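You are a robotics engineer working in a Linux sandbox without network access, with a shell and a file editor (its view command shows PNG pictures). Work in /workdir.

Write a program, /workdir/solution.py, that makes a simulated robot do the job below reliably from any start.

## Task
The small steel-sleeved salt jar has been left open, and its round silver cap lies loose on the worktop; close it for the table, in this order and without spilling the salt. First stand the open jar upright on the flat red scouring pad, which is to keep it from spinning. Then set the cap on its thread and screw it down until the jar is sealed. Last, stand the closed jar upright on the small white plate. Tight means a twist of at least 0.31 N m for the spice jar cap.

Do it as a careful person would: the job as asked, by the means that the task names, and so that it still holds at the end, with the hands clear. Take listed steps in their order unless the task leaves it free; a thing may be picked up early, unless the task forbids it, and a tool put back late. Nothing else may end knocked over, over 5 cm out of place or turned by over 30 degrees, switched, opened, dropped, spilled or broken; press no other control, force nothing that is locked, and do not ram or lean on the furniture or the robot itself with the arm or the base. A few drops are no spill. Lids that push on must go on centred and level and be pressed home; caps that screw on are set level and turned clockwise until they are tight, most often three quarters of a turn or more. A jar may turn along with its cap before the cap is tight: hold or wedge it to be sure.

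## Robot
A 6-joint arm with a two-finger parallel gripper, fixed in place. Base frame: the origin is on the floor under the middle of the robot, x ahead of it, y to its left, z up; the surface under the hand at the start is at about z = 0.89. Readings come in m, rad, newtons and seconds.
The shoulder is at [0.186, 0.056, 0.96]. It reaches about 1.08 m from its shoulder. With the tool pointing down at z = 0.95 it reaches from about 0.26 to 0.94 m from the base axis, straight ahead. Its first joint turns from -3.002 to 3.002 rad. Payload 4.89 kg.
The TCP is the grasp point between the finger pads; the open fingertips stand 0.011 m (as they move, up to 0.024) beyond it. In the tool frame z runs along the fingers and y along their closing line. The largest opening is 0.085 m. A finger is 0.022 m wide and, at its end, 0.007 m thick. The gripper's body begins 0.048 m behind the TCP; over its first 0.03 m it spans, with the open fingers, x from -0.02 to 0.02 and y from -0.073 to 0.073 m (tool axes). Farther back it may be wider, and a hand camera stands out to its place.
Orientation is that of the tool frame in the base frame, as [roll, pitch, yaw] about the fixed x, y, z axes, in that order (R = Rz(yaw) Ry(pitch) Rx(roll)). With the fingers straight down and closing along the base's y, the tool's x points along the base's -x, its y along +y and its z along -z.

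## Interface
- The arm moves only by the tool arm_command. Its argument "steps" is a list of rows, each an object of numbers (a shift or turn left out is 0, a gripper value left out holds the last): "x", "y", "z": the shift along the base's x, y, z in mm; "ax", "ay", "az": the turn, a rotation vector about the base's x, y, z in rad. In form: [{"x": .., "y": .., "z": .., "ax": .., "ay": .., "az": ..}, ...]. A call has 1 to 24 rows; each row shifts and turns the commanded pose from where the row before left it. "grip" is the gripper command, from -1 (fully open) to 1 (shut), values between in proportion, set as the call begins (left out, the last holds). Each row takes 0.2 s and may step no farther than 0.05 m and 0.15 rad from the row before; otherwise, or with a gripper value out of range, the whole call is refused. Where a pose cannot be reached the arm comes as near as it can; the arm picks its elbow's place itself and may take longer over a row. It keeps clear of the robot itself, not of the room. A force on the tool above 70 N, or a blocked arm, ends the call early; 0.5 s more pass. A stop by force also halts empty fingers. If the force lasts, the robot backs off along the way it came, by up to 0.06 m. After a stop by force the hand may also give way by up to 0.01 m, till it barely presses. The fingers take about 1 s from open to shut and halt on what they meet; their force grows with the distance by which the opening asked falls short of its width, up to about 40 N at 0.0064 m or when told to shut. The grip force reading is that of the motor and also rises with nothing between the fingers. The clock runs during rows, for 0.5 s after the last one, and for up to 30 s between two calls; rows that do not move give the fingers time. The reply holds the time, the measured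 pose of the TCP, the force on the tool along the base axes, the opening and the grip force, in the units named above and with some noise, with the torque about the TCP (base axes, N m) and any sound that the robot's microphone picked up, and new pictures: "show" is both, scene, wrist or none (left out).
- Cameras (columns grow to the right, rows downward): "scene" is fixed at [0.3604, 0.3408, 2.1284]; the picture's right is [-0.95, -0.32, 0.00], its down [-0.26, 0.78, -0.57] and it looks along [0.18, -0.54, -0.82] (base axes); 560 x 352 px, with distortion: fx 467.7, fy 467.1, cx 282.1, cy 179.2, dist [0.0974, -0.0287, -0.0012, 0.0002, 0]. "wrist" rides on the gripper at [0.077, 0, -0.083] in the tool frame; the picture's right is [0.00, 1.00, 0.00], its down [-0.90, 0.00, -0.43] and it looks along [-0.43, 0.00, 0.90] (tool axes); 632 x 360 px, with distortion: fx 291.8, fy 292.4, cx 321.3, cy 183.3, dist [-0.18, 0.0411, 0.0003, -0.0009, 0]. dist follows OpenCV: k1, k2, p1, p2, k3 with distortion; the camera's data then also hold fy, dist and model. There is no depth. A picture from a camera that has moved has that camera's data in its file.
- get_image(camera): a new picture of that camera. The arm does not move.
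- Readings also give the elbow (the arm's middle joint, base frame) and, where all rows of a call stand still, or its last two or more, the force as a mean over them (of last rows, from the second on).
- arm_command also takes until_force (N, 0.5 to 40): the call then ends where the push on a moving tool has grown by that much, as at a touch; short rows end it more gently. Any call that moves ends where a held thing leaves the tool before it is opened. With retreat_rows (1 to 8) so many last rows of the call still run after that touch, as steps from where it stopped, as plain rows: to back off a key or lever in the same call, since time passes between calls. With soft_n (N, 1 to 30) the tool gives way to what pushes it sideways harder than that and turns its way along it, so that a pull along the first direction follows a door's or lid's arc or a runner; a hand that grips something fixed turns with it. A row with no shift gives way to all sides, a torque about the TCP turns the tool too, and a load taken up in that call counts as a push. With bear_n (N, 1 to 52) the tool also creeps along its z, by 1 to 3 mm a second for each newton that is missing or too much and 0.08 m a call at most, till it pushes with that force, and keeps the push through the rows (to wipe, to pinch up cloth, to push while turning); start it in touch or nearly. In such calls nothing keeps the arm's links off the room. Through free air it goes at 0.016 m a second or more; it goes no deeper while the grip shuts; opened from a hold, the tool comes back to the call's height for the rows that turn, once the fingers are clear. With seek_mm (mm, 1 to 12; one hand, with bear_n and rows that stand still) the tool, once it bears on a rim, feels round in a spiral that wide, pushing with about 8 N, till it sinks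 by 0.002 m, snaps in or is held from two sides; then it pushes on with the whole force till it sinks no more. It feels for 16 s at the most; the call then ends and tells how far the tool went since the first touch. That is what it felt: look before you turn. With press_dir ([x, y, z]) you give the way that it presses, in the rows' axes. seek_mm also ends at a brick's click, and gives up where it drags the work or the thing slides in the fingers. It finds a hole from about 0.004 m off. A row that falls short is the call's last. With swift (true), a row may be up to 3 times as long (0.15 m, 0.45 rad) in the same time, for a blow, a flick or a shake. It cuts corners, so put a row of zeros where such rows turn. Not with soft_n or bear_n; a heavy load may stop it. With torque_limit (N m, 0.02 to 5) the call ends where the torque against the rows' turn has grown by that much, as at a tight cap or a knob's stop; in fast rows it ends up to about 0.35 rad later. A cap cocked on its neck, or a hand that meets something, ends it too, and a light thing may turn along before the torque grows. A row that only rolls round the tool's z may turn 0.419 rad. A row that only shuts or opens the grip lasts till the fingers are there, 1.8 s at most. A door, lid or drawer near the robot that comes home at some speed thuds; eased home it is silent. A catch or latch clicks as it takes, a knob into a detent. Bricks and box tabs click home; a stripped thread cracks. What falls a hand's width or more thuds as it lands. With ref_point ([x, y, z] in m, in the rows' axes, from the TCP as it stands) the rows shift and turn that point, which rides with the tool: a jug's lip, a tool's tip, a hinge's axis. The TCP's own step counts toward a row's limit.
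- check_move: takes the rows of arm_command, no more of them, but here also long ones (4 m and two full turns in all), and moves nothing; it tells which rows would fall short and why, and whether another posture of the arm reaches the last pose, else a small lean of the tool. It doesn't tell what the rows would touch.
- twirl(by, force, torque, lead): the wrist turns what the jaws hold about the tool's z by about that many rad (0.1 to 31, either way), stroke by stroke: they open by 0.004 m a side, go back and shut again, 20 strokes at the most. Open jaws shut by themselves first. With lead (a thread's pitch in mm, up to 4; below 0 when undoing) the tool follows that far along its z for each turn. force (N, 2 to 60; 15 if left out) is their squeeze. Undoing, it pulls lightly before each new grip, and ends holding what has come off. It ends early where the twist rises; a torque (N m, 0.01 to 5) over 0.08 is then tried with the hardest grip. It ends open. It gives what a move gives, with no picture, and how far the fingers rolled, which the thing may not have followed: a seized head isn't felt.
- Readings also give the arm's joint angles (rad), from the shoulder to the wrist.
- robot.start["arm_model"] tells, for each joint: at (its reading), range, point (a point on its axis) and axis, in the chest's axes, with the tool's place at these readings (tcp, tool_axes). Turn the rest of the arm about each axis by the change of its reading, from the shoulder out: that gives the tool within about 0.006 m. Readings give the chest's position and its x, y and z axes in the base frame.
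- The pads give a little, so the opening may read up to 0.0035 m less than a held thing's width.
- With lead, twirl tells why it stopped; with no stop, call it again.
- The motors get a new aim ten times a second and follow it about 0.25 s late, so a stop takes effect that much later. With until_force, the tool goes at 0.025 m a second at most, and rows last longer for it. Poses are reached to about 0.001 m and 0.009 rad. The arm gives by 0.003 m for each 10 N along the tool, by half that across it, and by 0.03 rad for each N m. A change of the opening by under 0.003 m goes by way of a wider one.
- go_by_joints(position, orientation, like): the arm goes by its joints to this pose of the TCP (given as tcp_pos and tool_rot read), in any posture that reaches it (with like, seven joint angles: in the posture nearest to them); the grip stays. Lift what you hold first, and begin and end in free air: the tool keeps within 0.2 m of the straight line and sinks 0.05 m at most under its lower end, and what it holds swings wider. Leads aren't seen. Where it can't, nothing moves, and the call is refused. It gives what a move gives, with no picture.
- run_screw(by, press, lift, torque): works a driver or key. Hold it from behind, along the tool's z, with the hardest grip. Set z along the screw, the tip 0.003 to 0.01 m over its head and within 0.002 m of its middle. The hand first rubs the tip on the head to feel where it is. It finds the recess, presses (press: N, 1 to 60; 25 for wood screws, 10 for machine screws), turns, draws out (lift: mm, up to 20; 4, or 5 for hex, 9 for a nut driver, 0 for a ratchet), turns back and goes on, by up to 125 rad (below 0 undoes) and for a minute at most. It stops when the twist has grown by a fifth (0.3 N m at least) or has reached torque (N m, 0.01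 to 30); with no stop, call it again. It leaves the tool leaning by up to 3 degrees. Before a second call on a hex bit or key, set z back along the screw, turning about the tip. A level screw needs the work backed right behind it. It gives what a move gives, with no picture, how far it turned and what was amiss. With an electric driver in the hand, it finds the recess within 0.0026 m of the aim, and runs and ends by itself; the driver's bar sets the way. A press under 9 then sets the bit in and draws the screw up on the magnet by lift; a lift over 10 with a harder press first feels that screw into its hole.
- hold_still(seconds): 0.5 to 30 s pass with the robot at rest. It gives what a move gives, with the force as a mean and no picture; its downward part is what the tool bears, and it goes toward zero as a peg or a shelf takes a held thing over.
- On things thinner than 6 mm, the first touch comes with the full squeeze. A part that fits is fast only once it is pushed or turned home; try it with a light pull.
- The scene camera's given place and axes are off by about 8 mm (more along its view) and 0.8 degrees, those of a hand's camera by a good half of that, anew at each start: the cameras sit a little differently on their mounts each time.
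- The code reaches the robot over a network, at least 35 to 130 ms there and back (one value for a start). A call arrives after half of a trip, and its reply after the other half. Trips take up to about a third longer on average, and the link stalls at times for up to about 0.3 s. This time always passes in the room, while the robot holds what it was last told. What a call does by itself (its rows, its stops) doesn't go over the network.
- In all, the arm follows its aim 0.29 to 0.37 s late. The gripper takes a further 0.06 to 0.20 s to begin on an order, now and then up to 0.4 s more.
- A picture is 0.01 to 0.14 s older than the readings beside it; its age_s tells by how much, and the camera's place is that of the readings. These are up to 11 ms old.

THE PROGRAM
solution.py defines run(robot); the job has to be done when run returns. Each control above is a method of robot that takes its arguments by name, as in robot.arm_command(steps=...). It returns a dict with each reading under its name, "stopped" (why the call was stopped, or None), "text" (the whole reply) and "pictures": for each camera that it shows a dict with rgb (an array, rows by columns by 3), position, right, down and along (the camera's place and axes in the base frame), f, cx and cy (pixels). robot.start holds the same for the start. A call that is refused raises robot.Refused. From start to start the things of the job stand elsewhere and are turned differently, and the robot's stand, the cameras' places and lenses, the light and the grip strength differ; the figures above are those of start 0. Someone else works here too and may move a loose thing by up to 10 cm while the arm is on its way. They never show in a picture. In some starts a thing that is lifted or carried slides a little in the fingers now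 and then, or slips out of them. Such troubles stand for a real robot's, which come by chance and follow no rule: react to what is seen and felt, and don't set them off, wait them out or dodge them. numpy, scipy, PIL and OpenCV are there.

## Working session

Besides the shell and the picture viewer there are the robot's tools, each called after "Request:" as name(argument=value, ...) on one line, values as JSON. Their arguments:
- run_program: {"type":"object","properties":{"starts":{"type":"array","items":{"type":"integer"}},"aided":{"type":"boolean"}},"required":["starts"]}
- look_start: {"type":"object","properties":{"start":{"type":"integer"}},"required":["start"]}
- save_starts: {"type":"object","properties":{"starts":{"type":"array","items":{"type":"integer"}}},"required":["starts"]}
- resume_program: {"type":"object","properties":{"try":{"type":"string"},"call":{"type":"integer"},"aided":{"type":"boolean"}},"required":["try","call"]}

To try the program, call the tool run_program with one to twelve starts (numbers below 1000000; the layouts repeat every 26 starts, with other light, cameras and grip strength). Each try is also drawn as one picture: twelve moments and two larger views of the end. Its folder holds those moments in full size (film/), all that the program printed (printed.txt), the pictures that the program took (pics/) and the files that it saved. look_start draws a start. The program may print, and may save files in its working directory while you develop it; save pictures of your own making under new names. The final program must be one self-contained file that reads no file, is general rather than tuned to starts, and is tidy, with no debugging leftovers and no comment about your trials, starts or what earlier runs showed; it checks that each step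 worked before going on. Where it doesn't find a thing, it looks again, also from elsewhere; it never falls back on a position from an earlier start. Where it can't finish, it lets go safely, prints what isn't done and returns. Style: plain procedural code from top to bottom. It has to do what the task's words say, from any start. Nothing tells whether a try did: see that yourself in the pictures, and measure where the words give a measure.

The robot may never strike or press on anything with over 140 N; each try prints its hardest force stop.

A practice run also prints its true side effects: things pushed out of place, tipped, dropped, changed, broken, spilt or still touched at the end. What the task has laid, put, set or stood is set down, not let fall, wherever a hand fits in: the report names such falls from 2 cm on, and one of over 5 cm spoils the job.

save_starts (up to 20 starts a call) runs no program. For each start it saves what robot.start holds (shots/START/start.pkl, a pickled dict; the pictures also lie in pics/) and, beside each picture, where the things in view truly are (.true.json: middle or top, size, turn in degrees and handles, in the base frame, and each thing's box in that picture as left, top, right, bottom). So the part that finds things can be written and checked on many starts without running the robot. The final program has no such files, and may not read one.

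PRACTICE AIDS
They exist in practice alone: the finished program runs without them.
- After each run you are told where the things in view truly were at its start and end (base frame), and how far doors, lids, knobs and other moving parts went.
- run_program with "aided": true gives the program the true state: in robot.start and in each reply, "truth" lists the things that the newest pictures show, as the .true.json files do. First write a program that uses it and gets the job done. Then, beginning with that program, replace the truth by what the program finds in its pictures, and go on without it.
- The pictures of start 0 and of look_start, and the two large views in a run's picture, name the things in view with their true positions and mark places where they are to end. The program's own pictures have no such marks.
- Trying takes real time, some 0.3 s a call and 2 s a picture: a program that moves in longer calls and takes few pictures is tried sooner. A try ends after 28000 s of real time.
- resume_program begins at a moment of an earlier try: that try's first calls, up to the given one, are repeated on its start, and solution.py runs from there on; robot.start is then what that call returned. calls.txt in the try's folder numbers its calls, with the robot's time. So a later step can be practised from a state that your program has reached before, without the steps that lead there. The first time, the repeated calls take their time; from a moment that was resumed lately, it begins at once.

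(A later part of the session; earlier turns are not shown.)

View /tmp/seq_a.png

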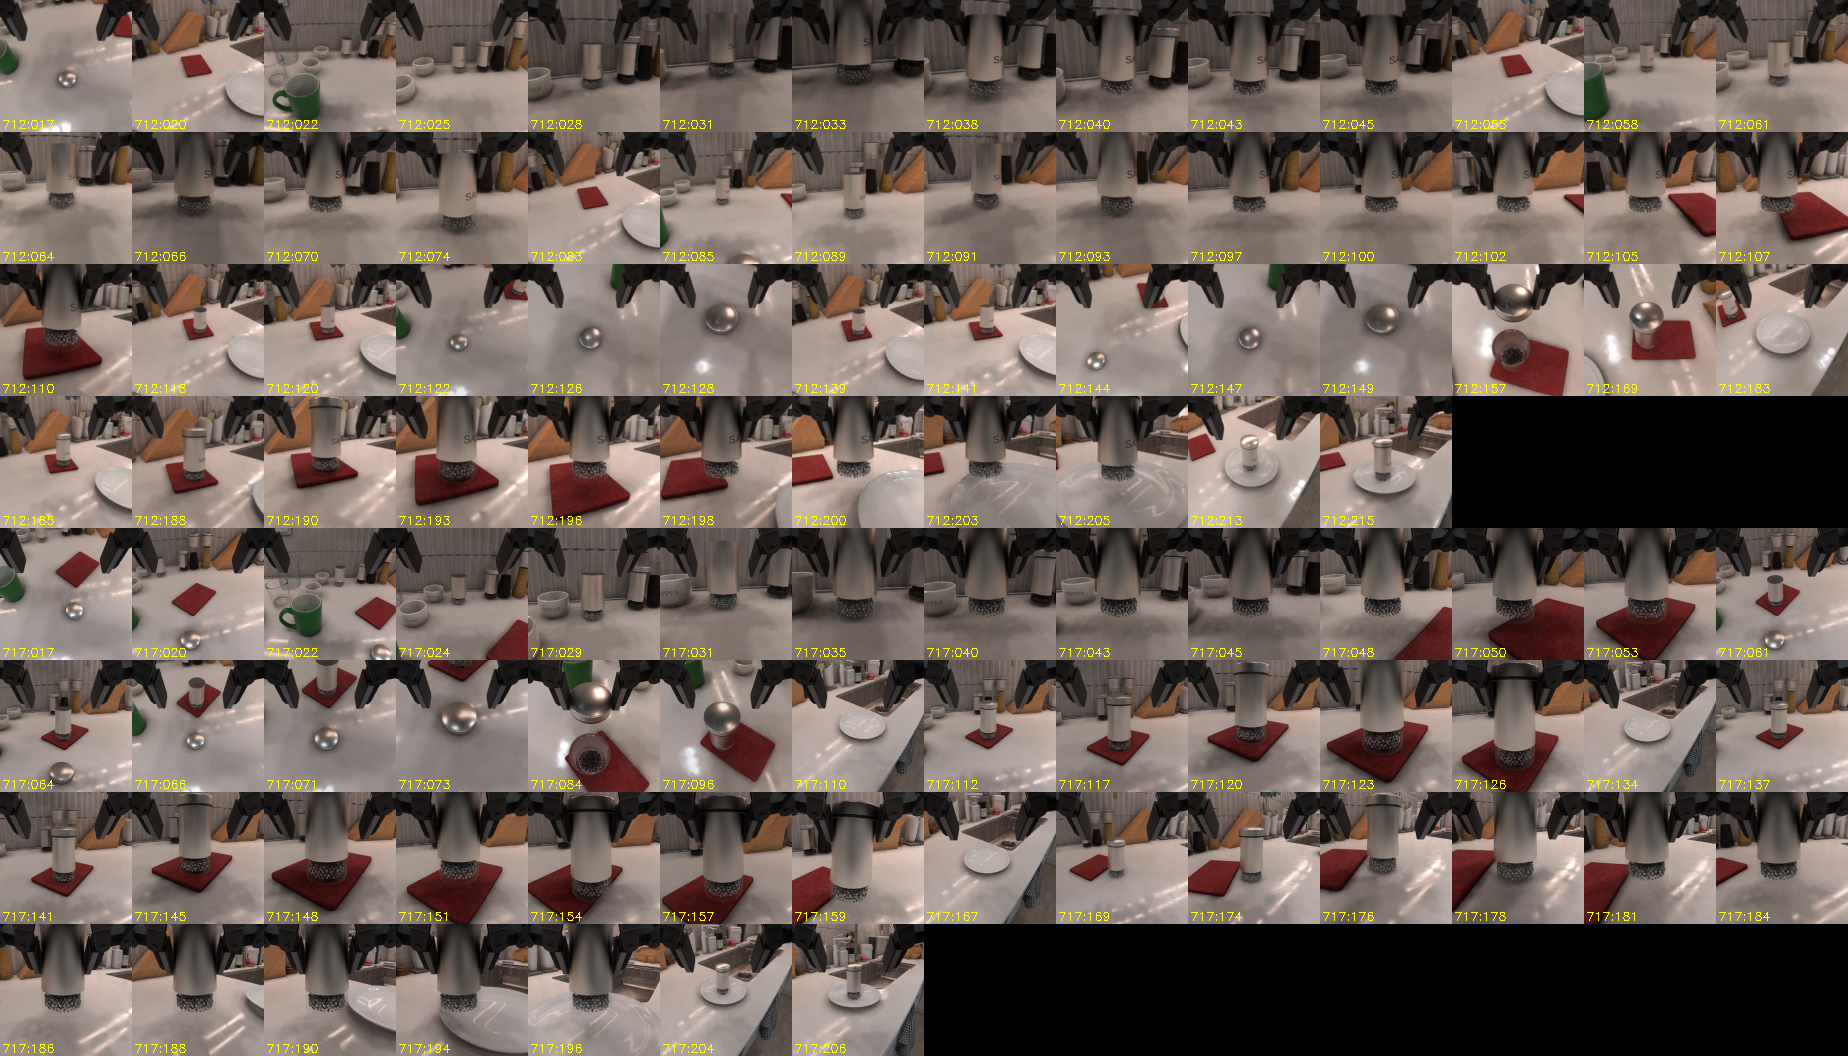

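View /tmp/seq_b.png

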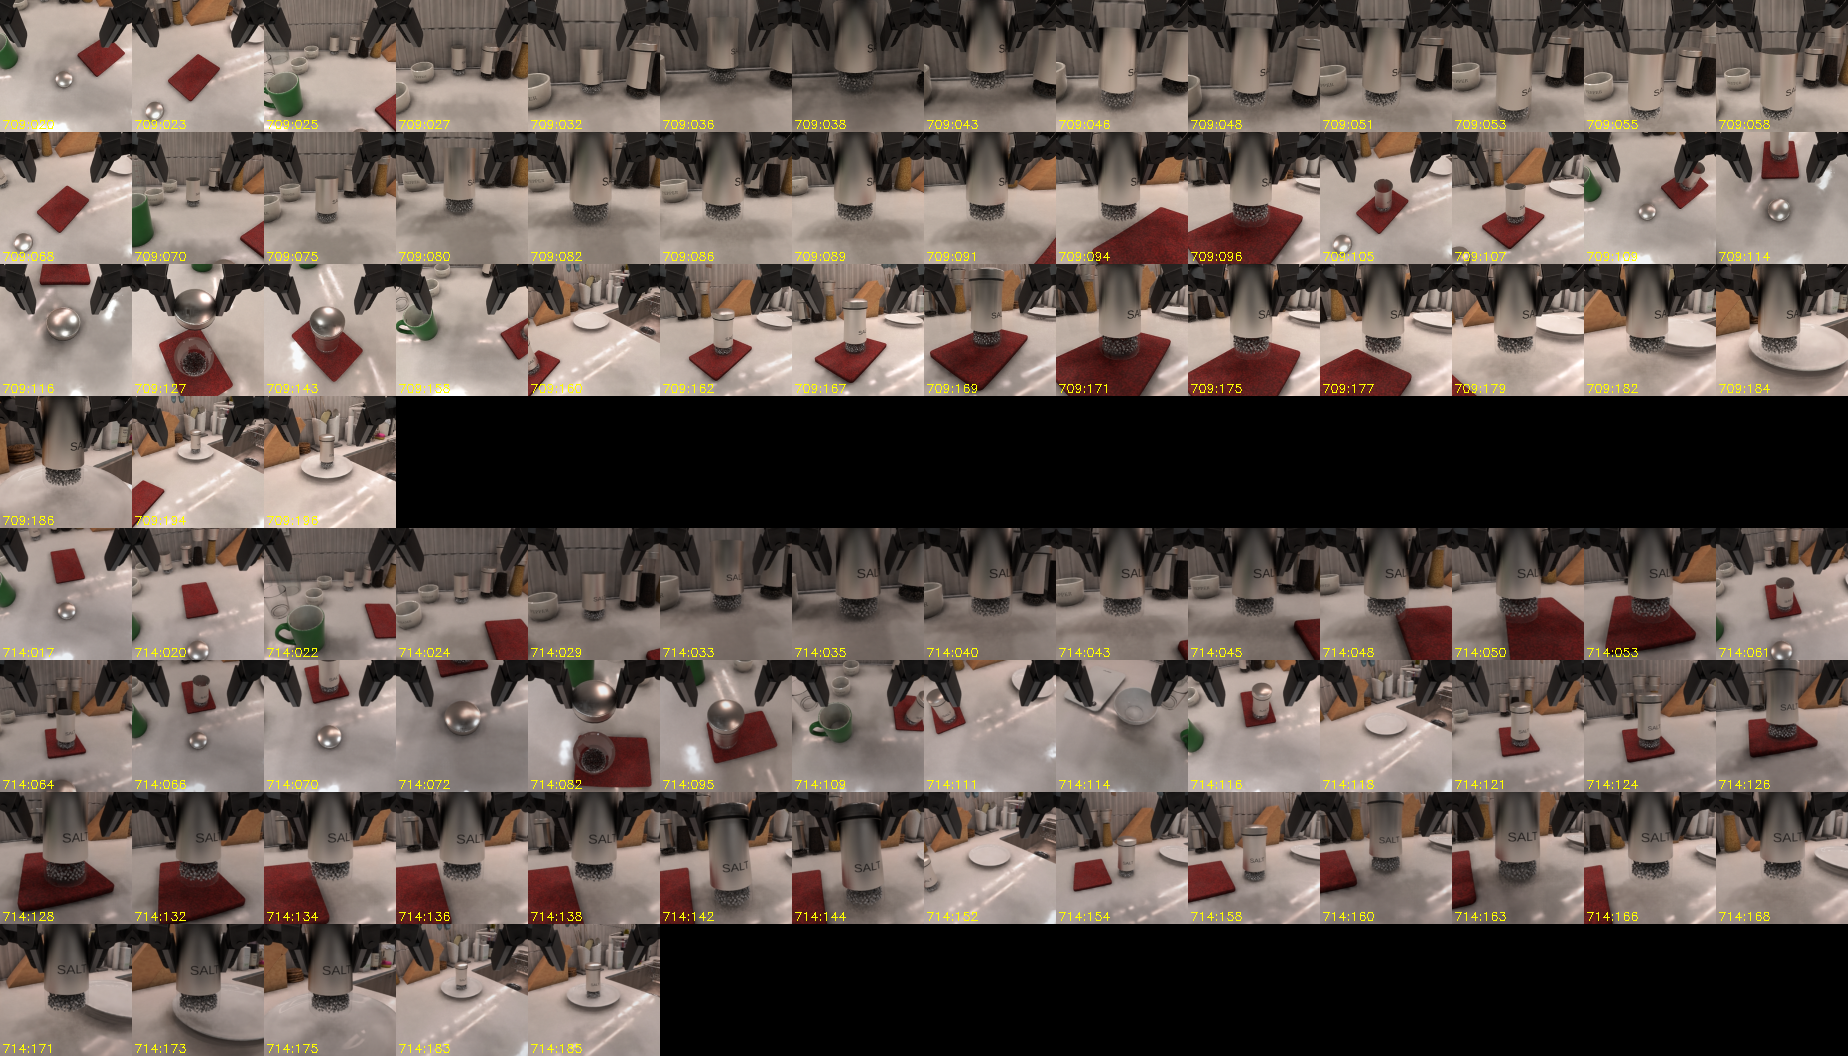

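View /tmp/seq_c.png

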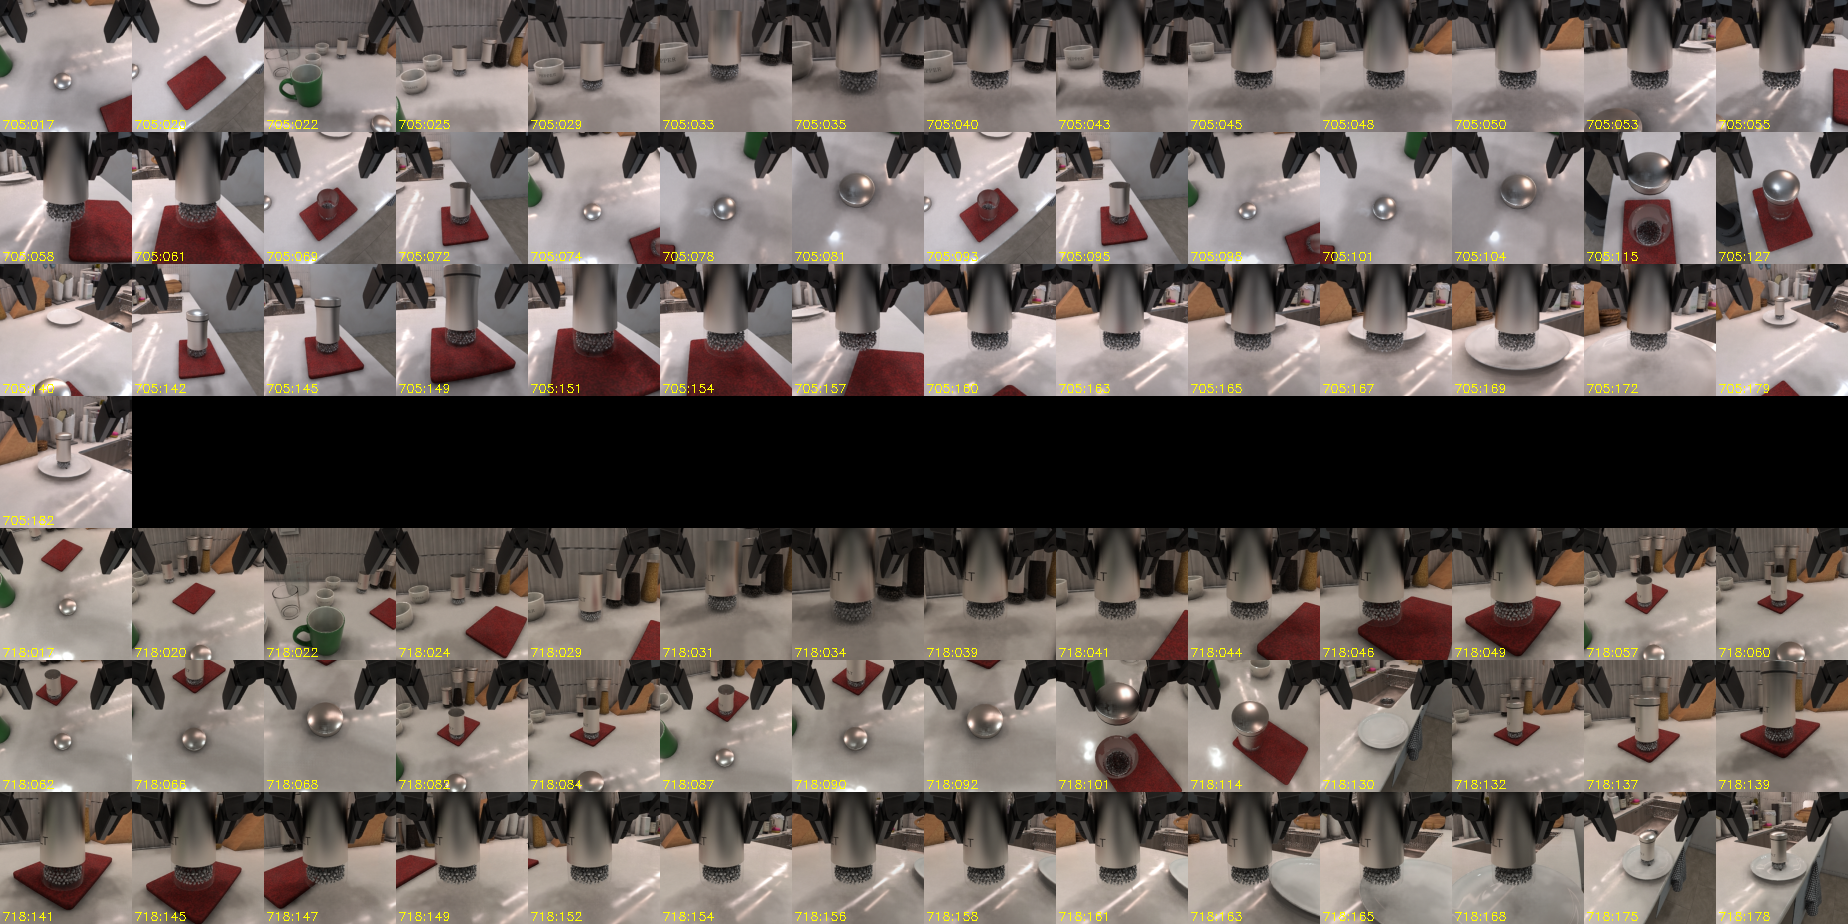

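View /tmp/seq_d.png

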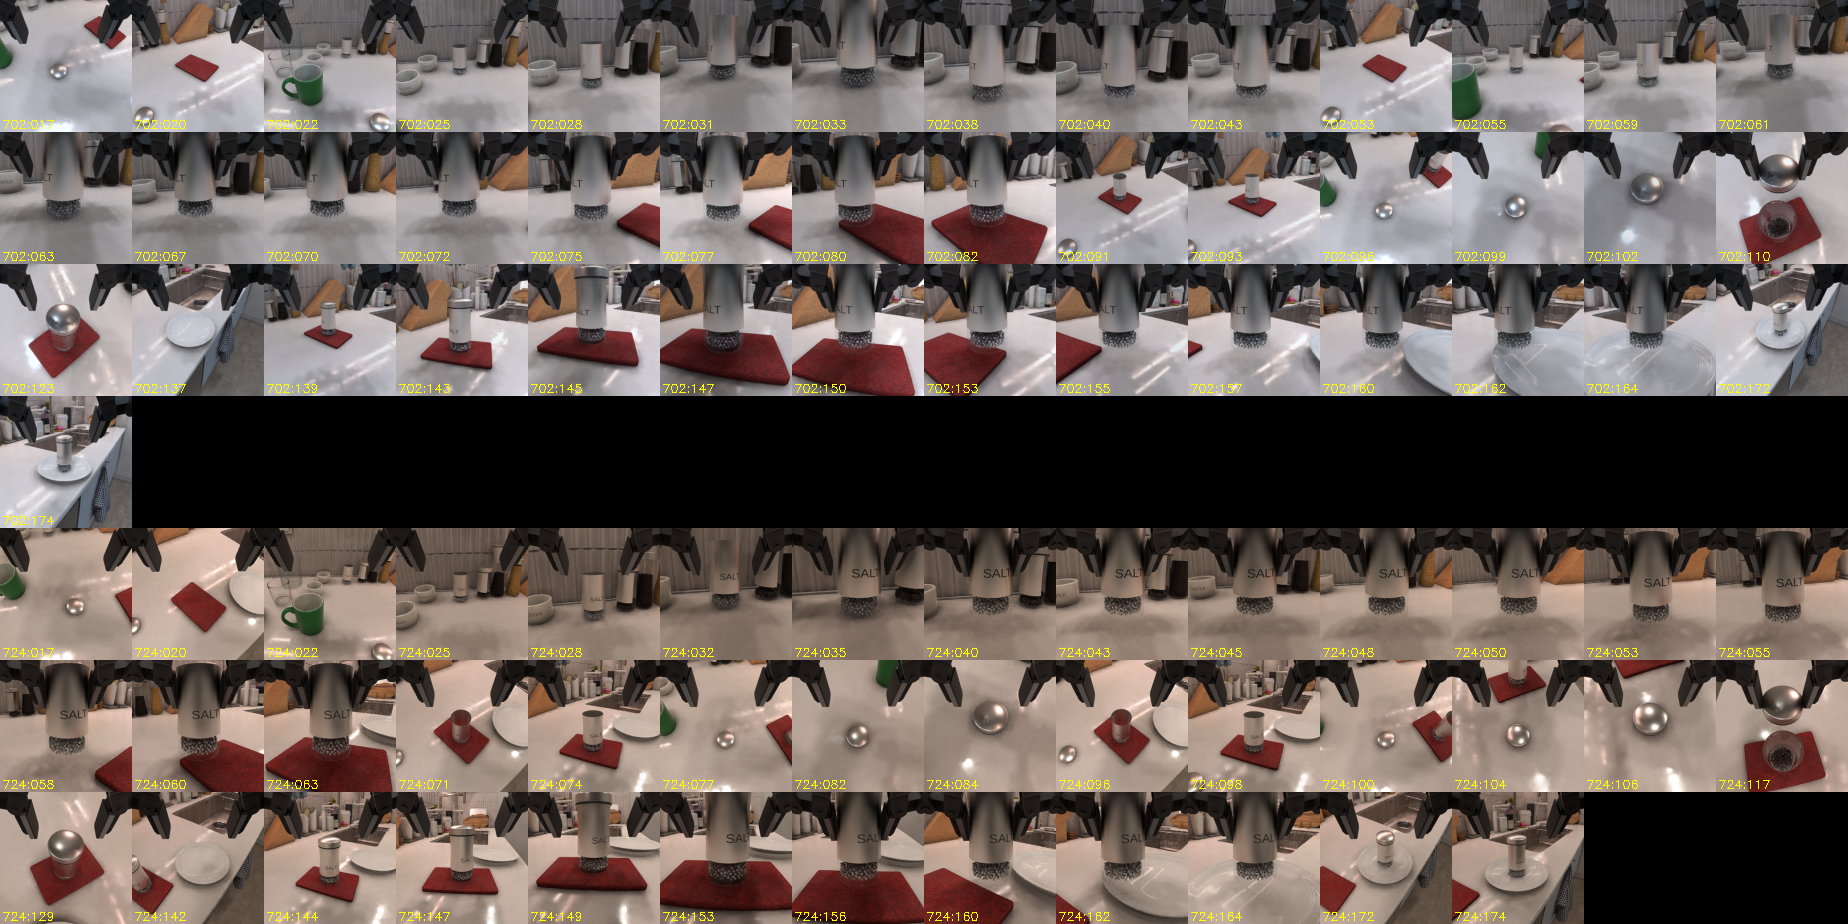

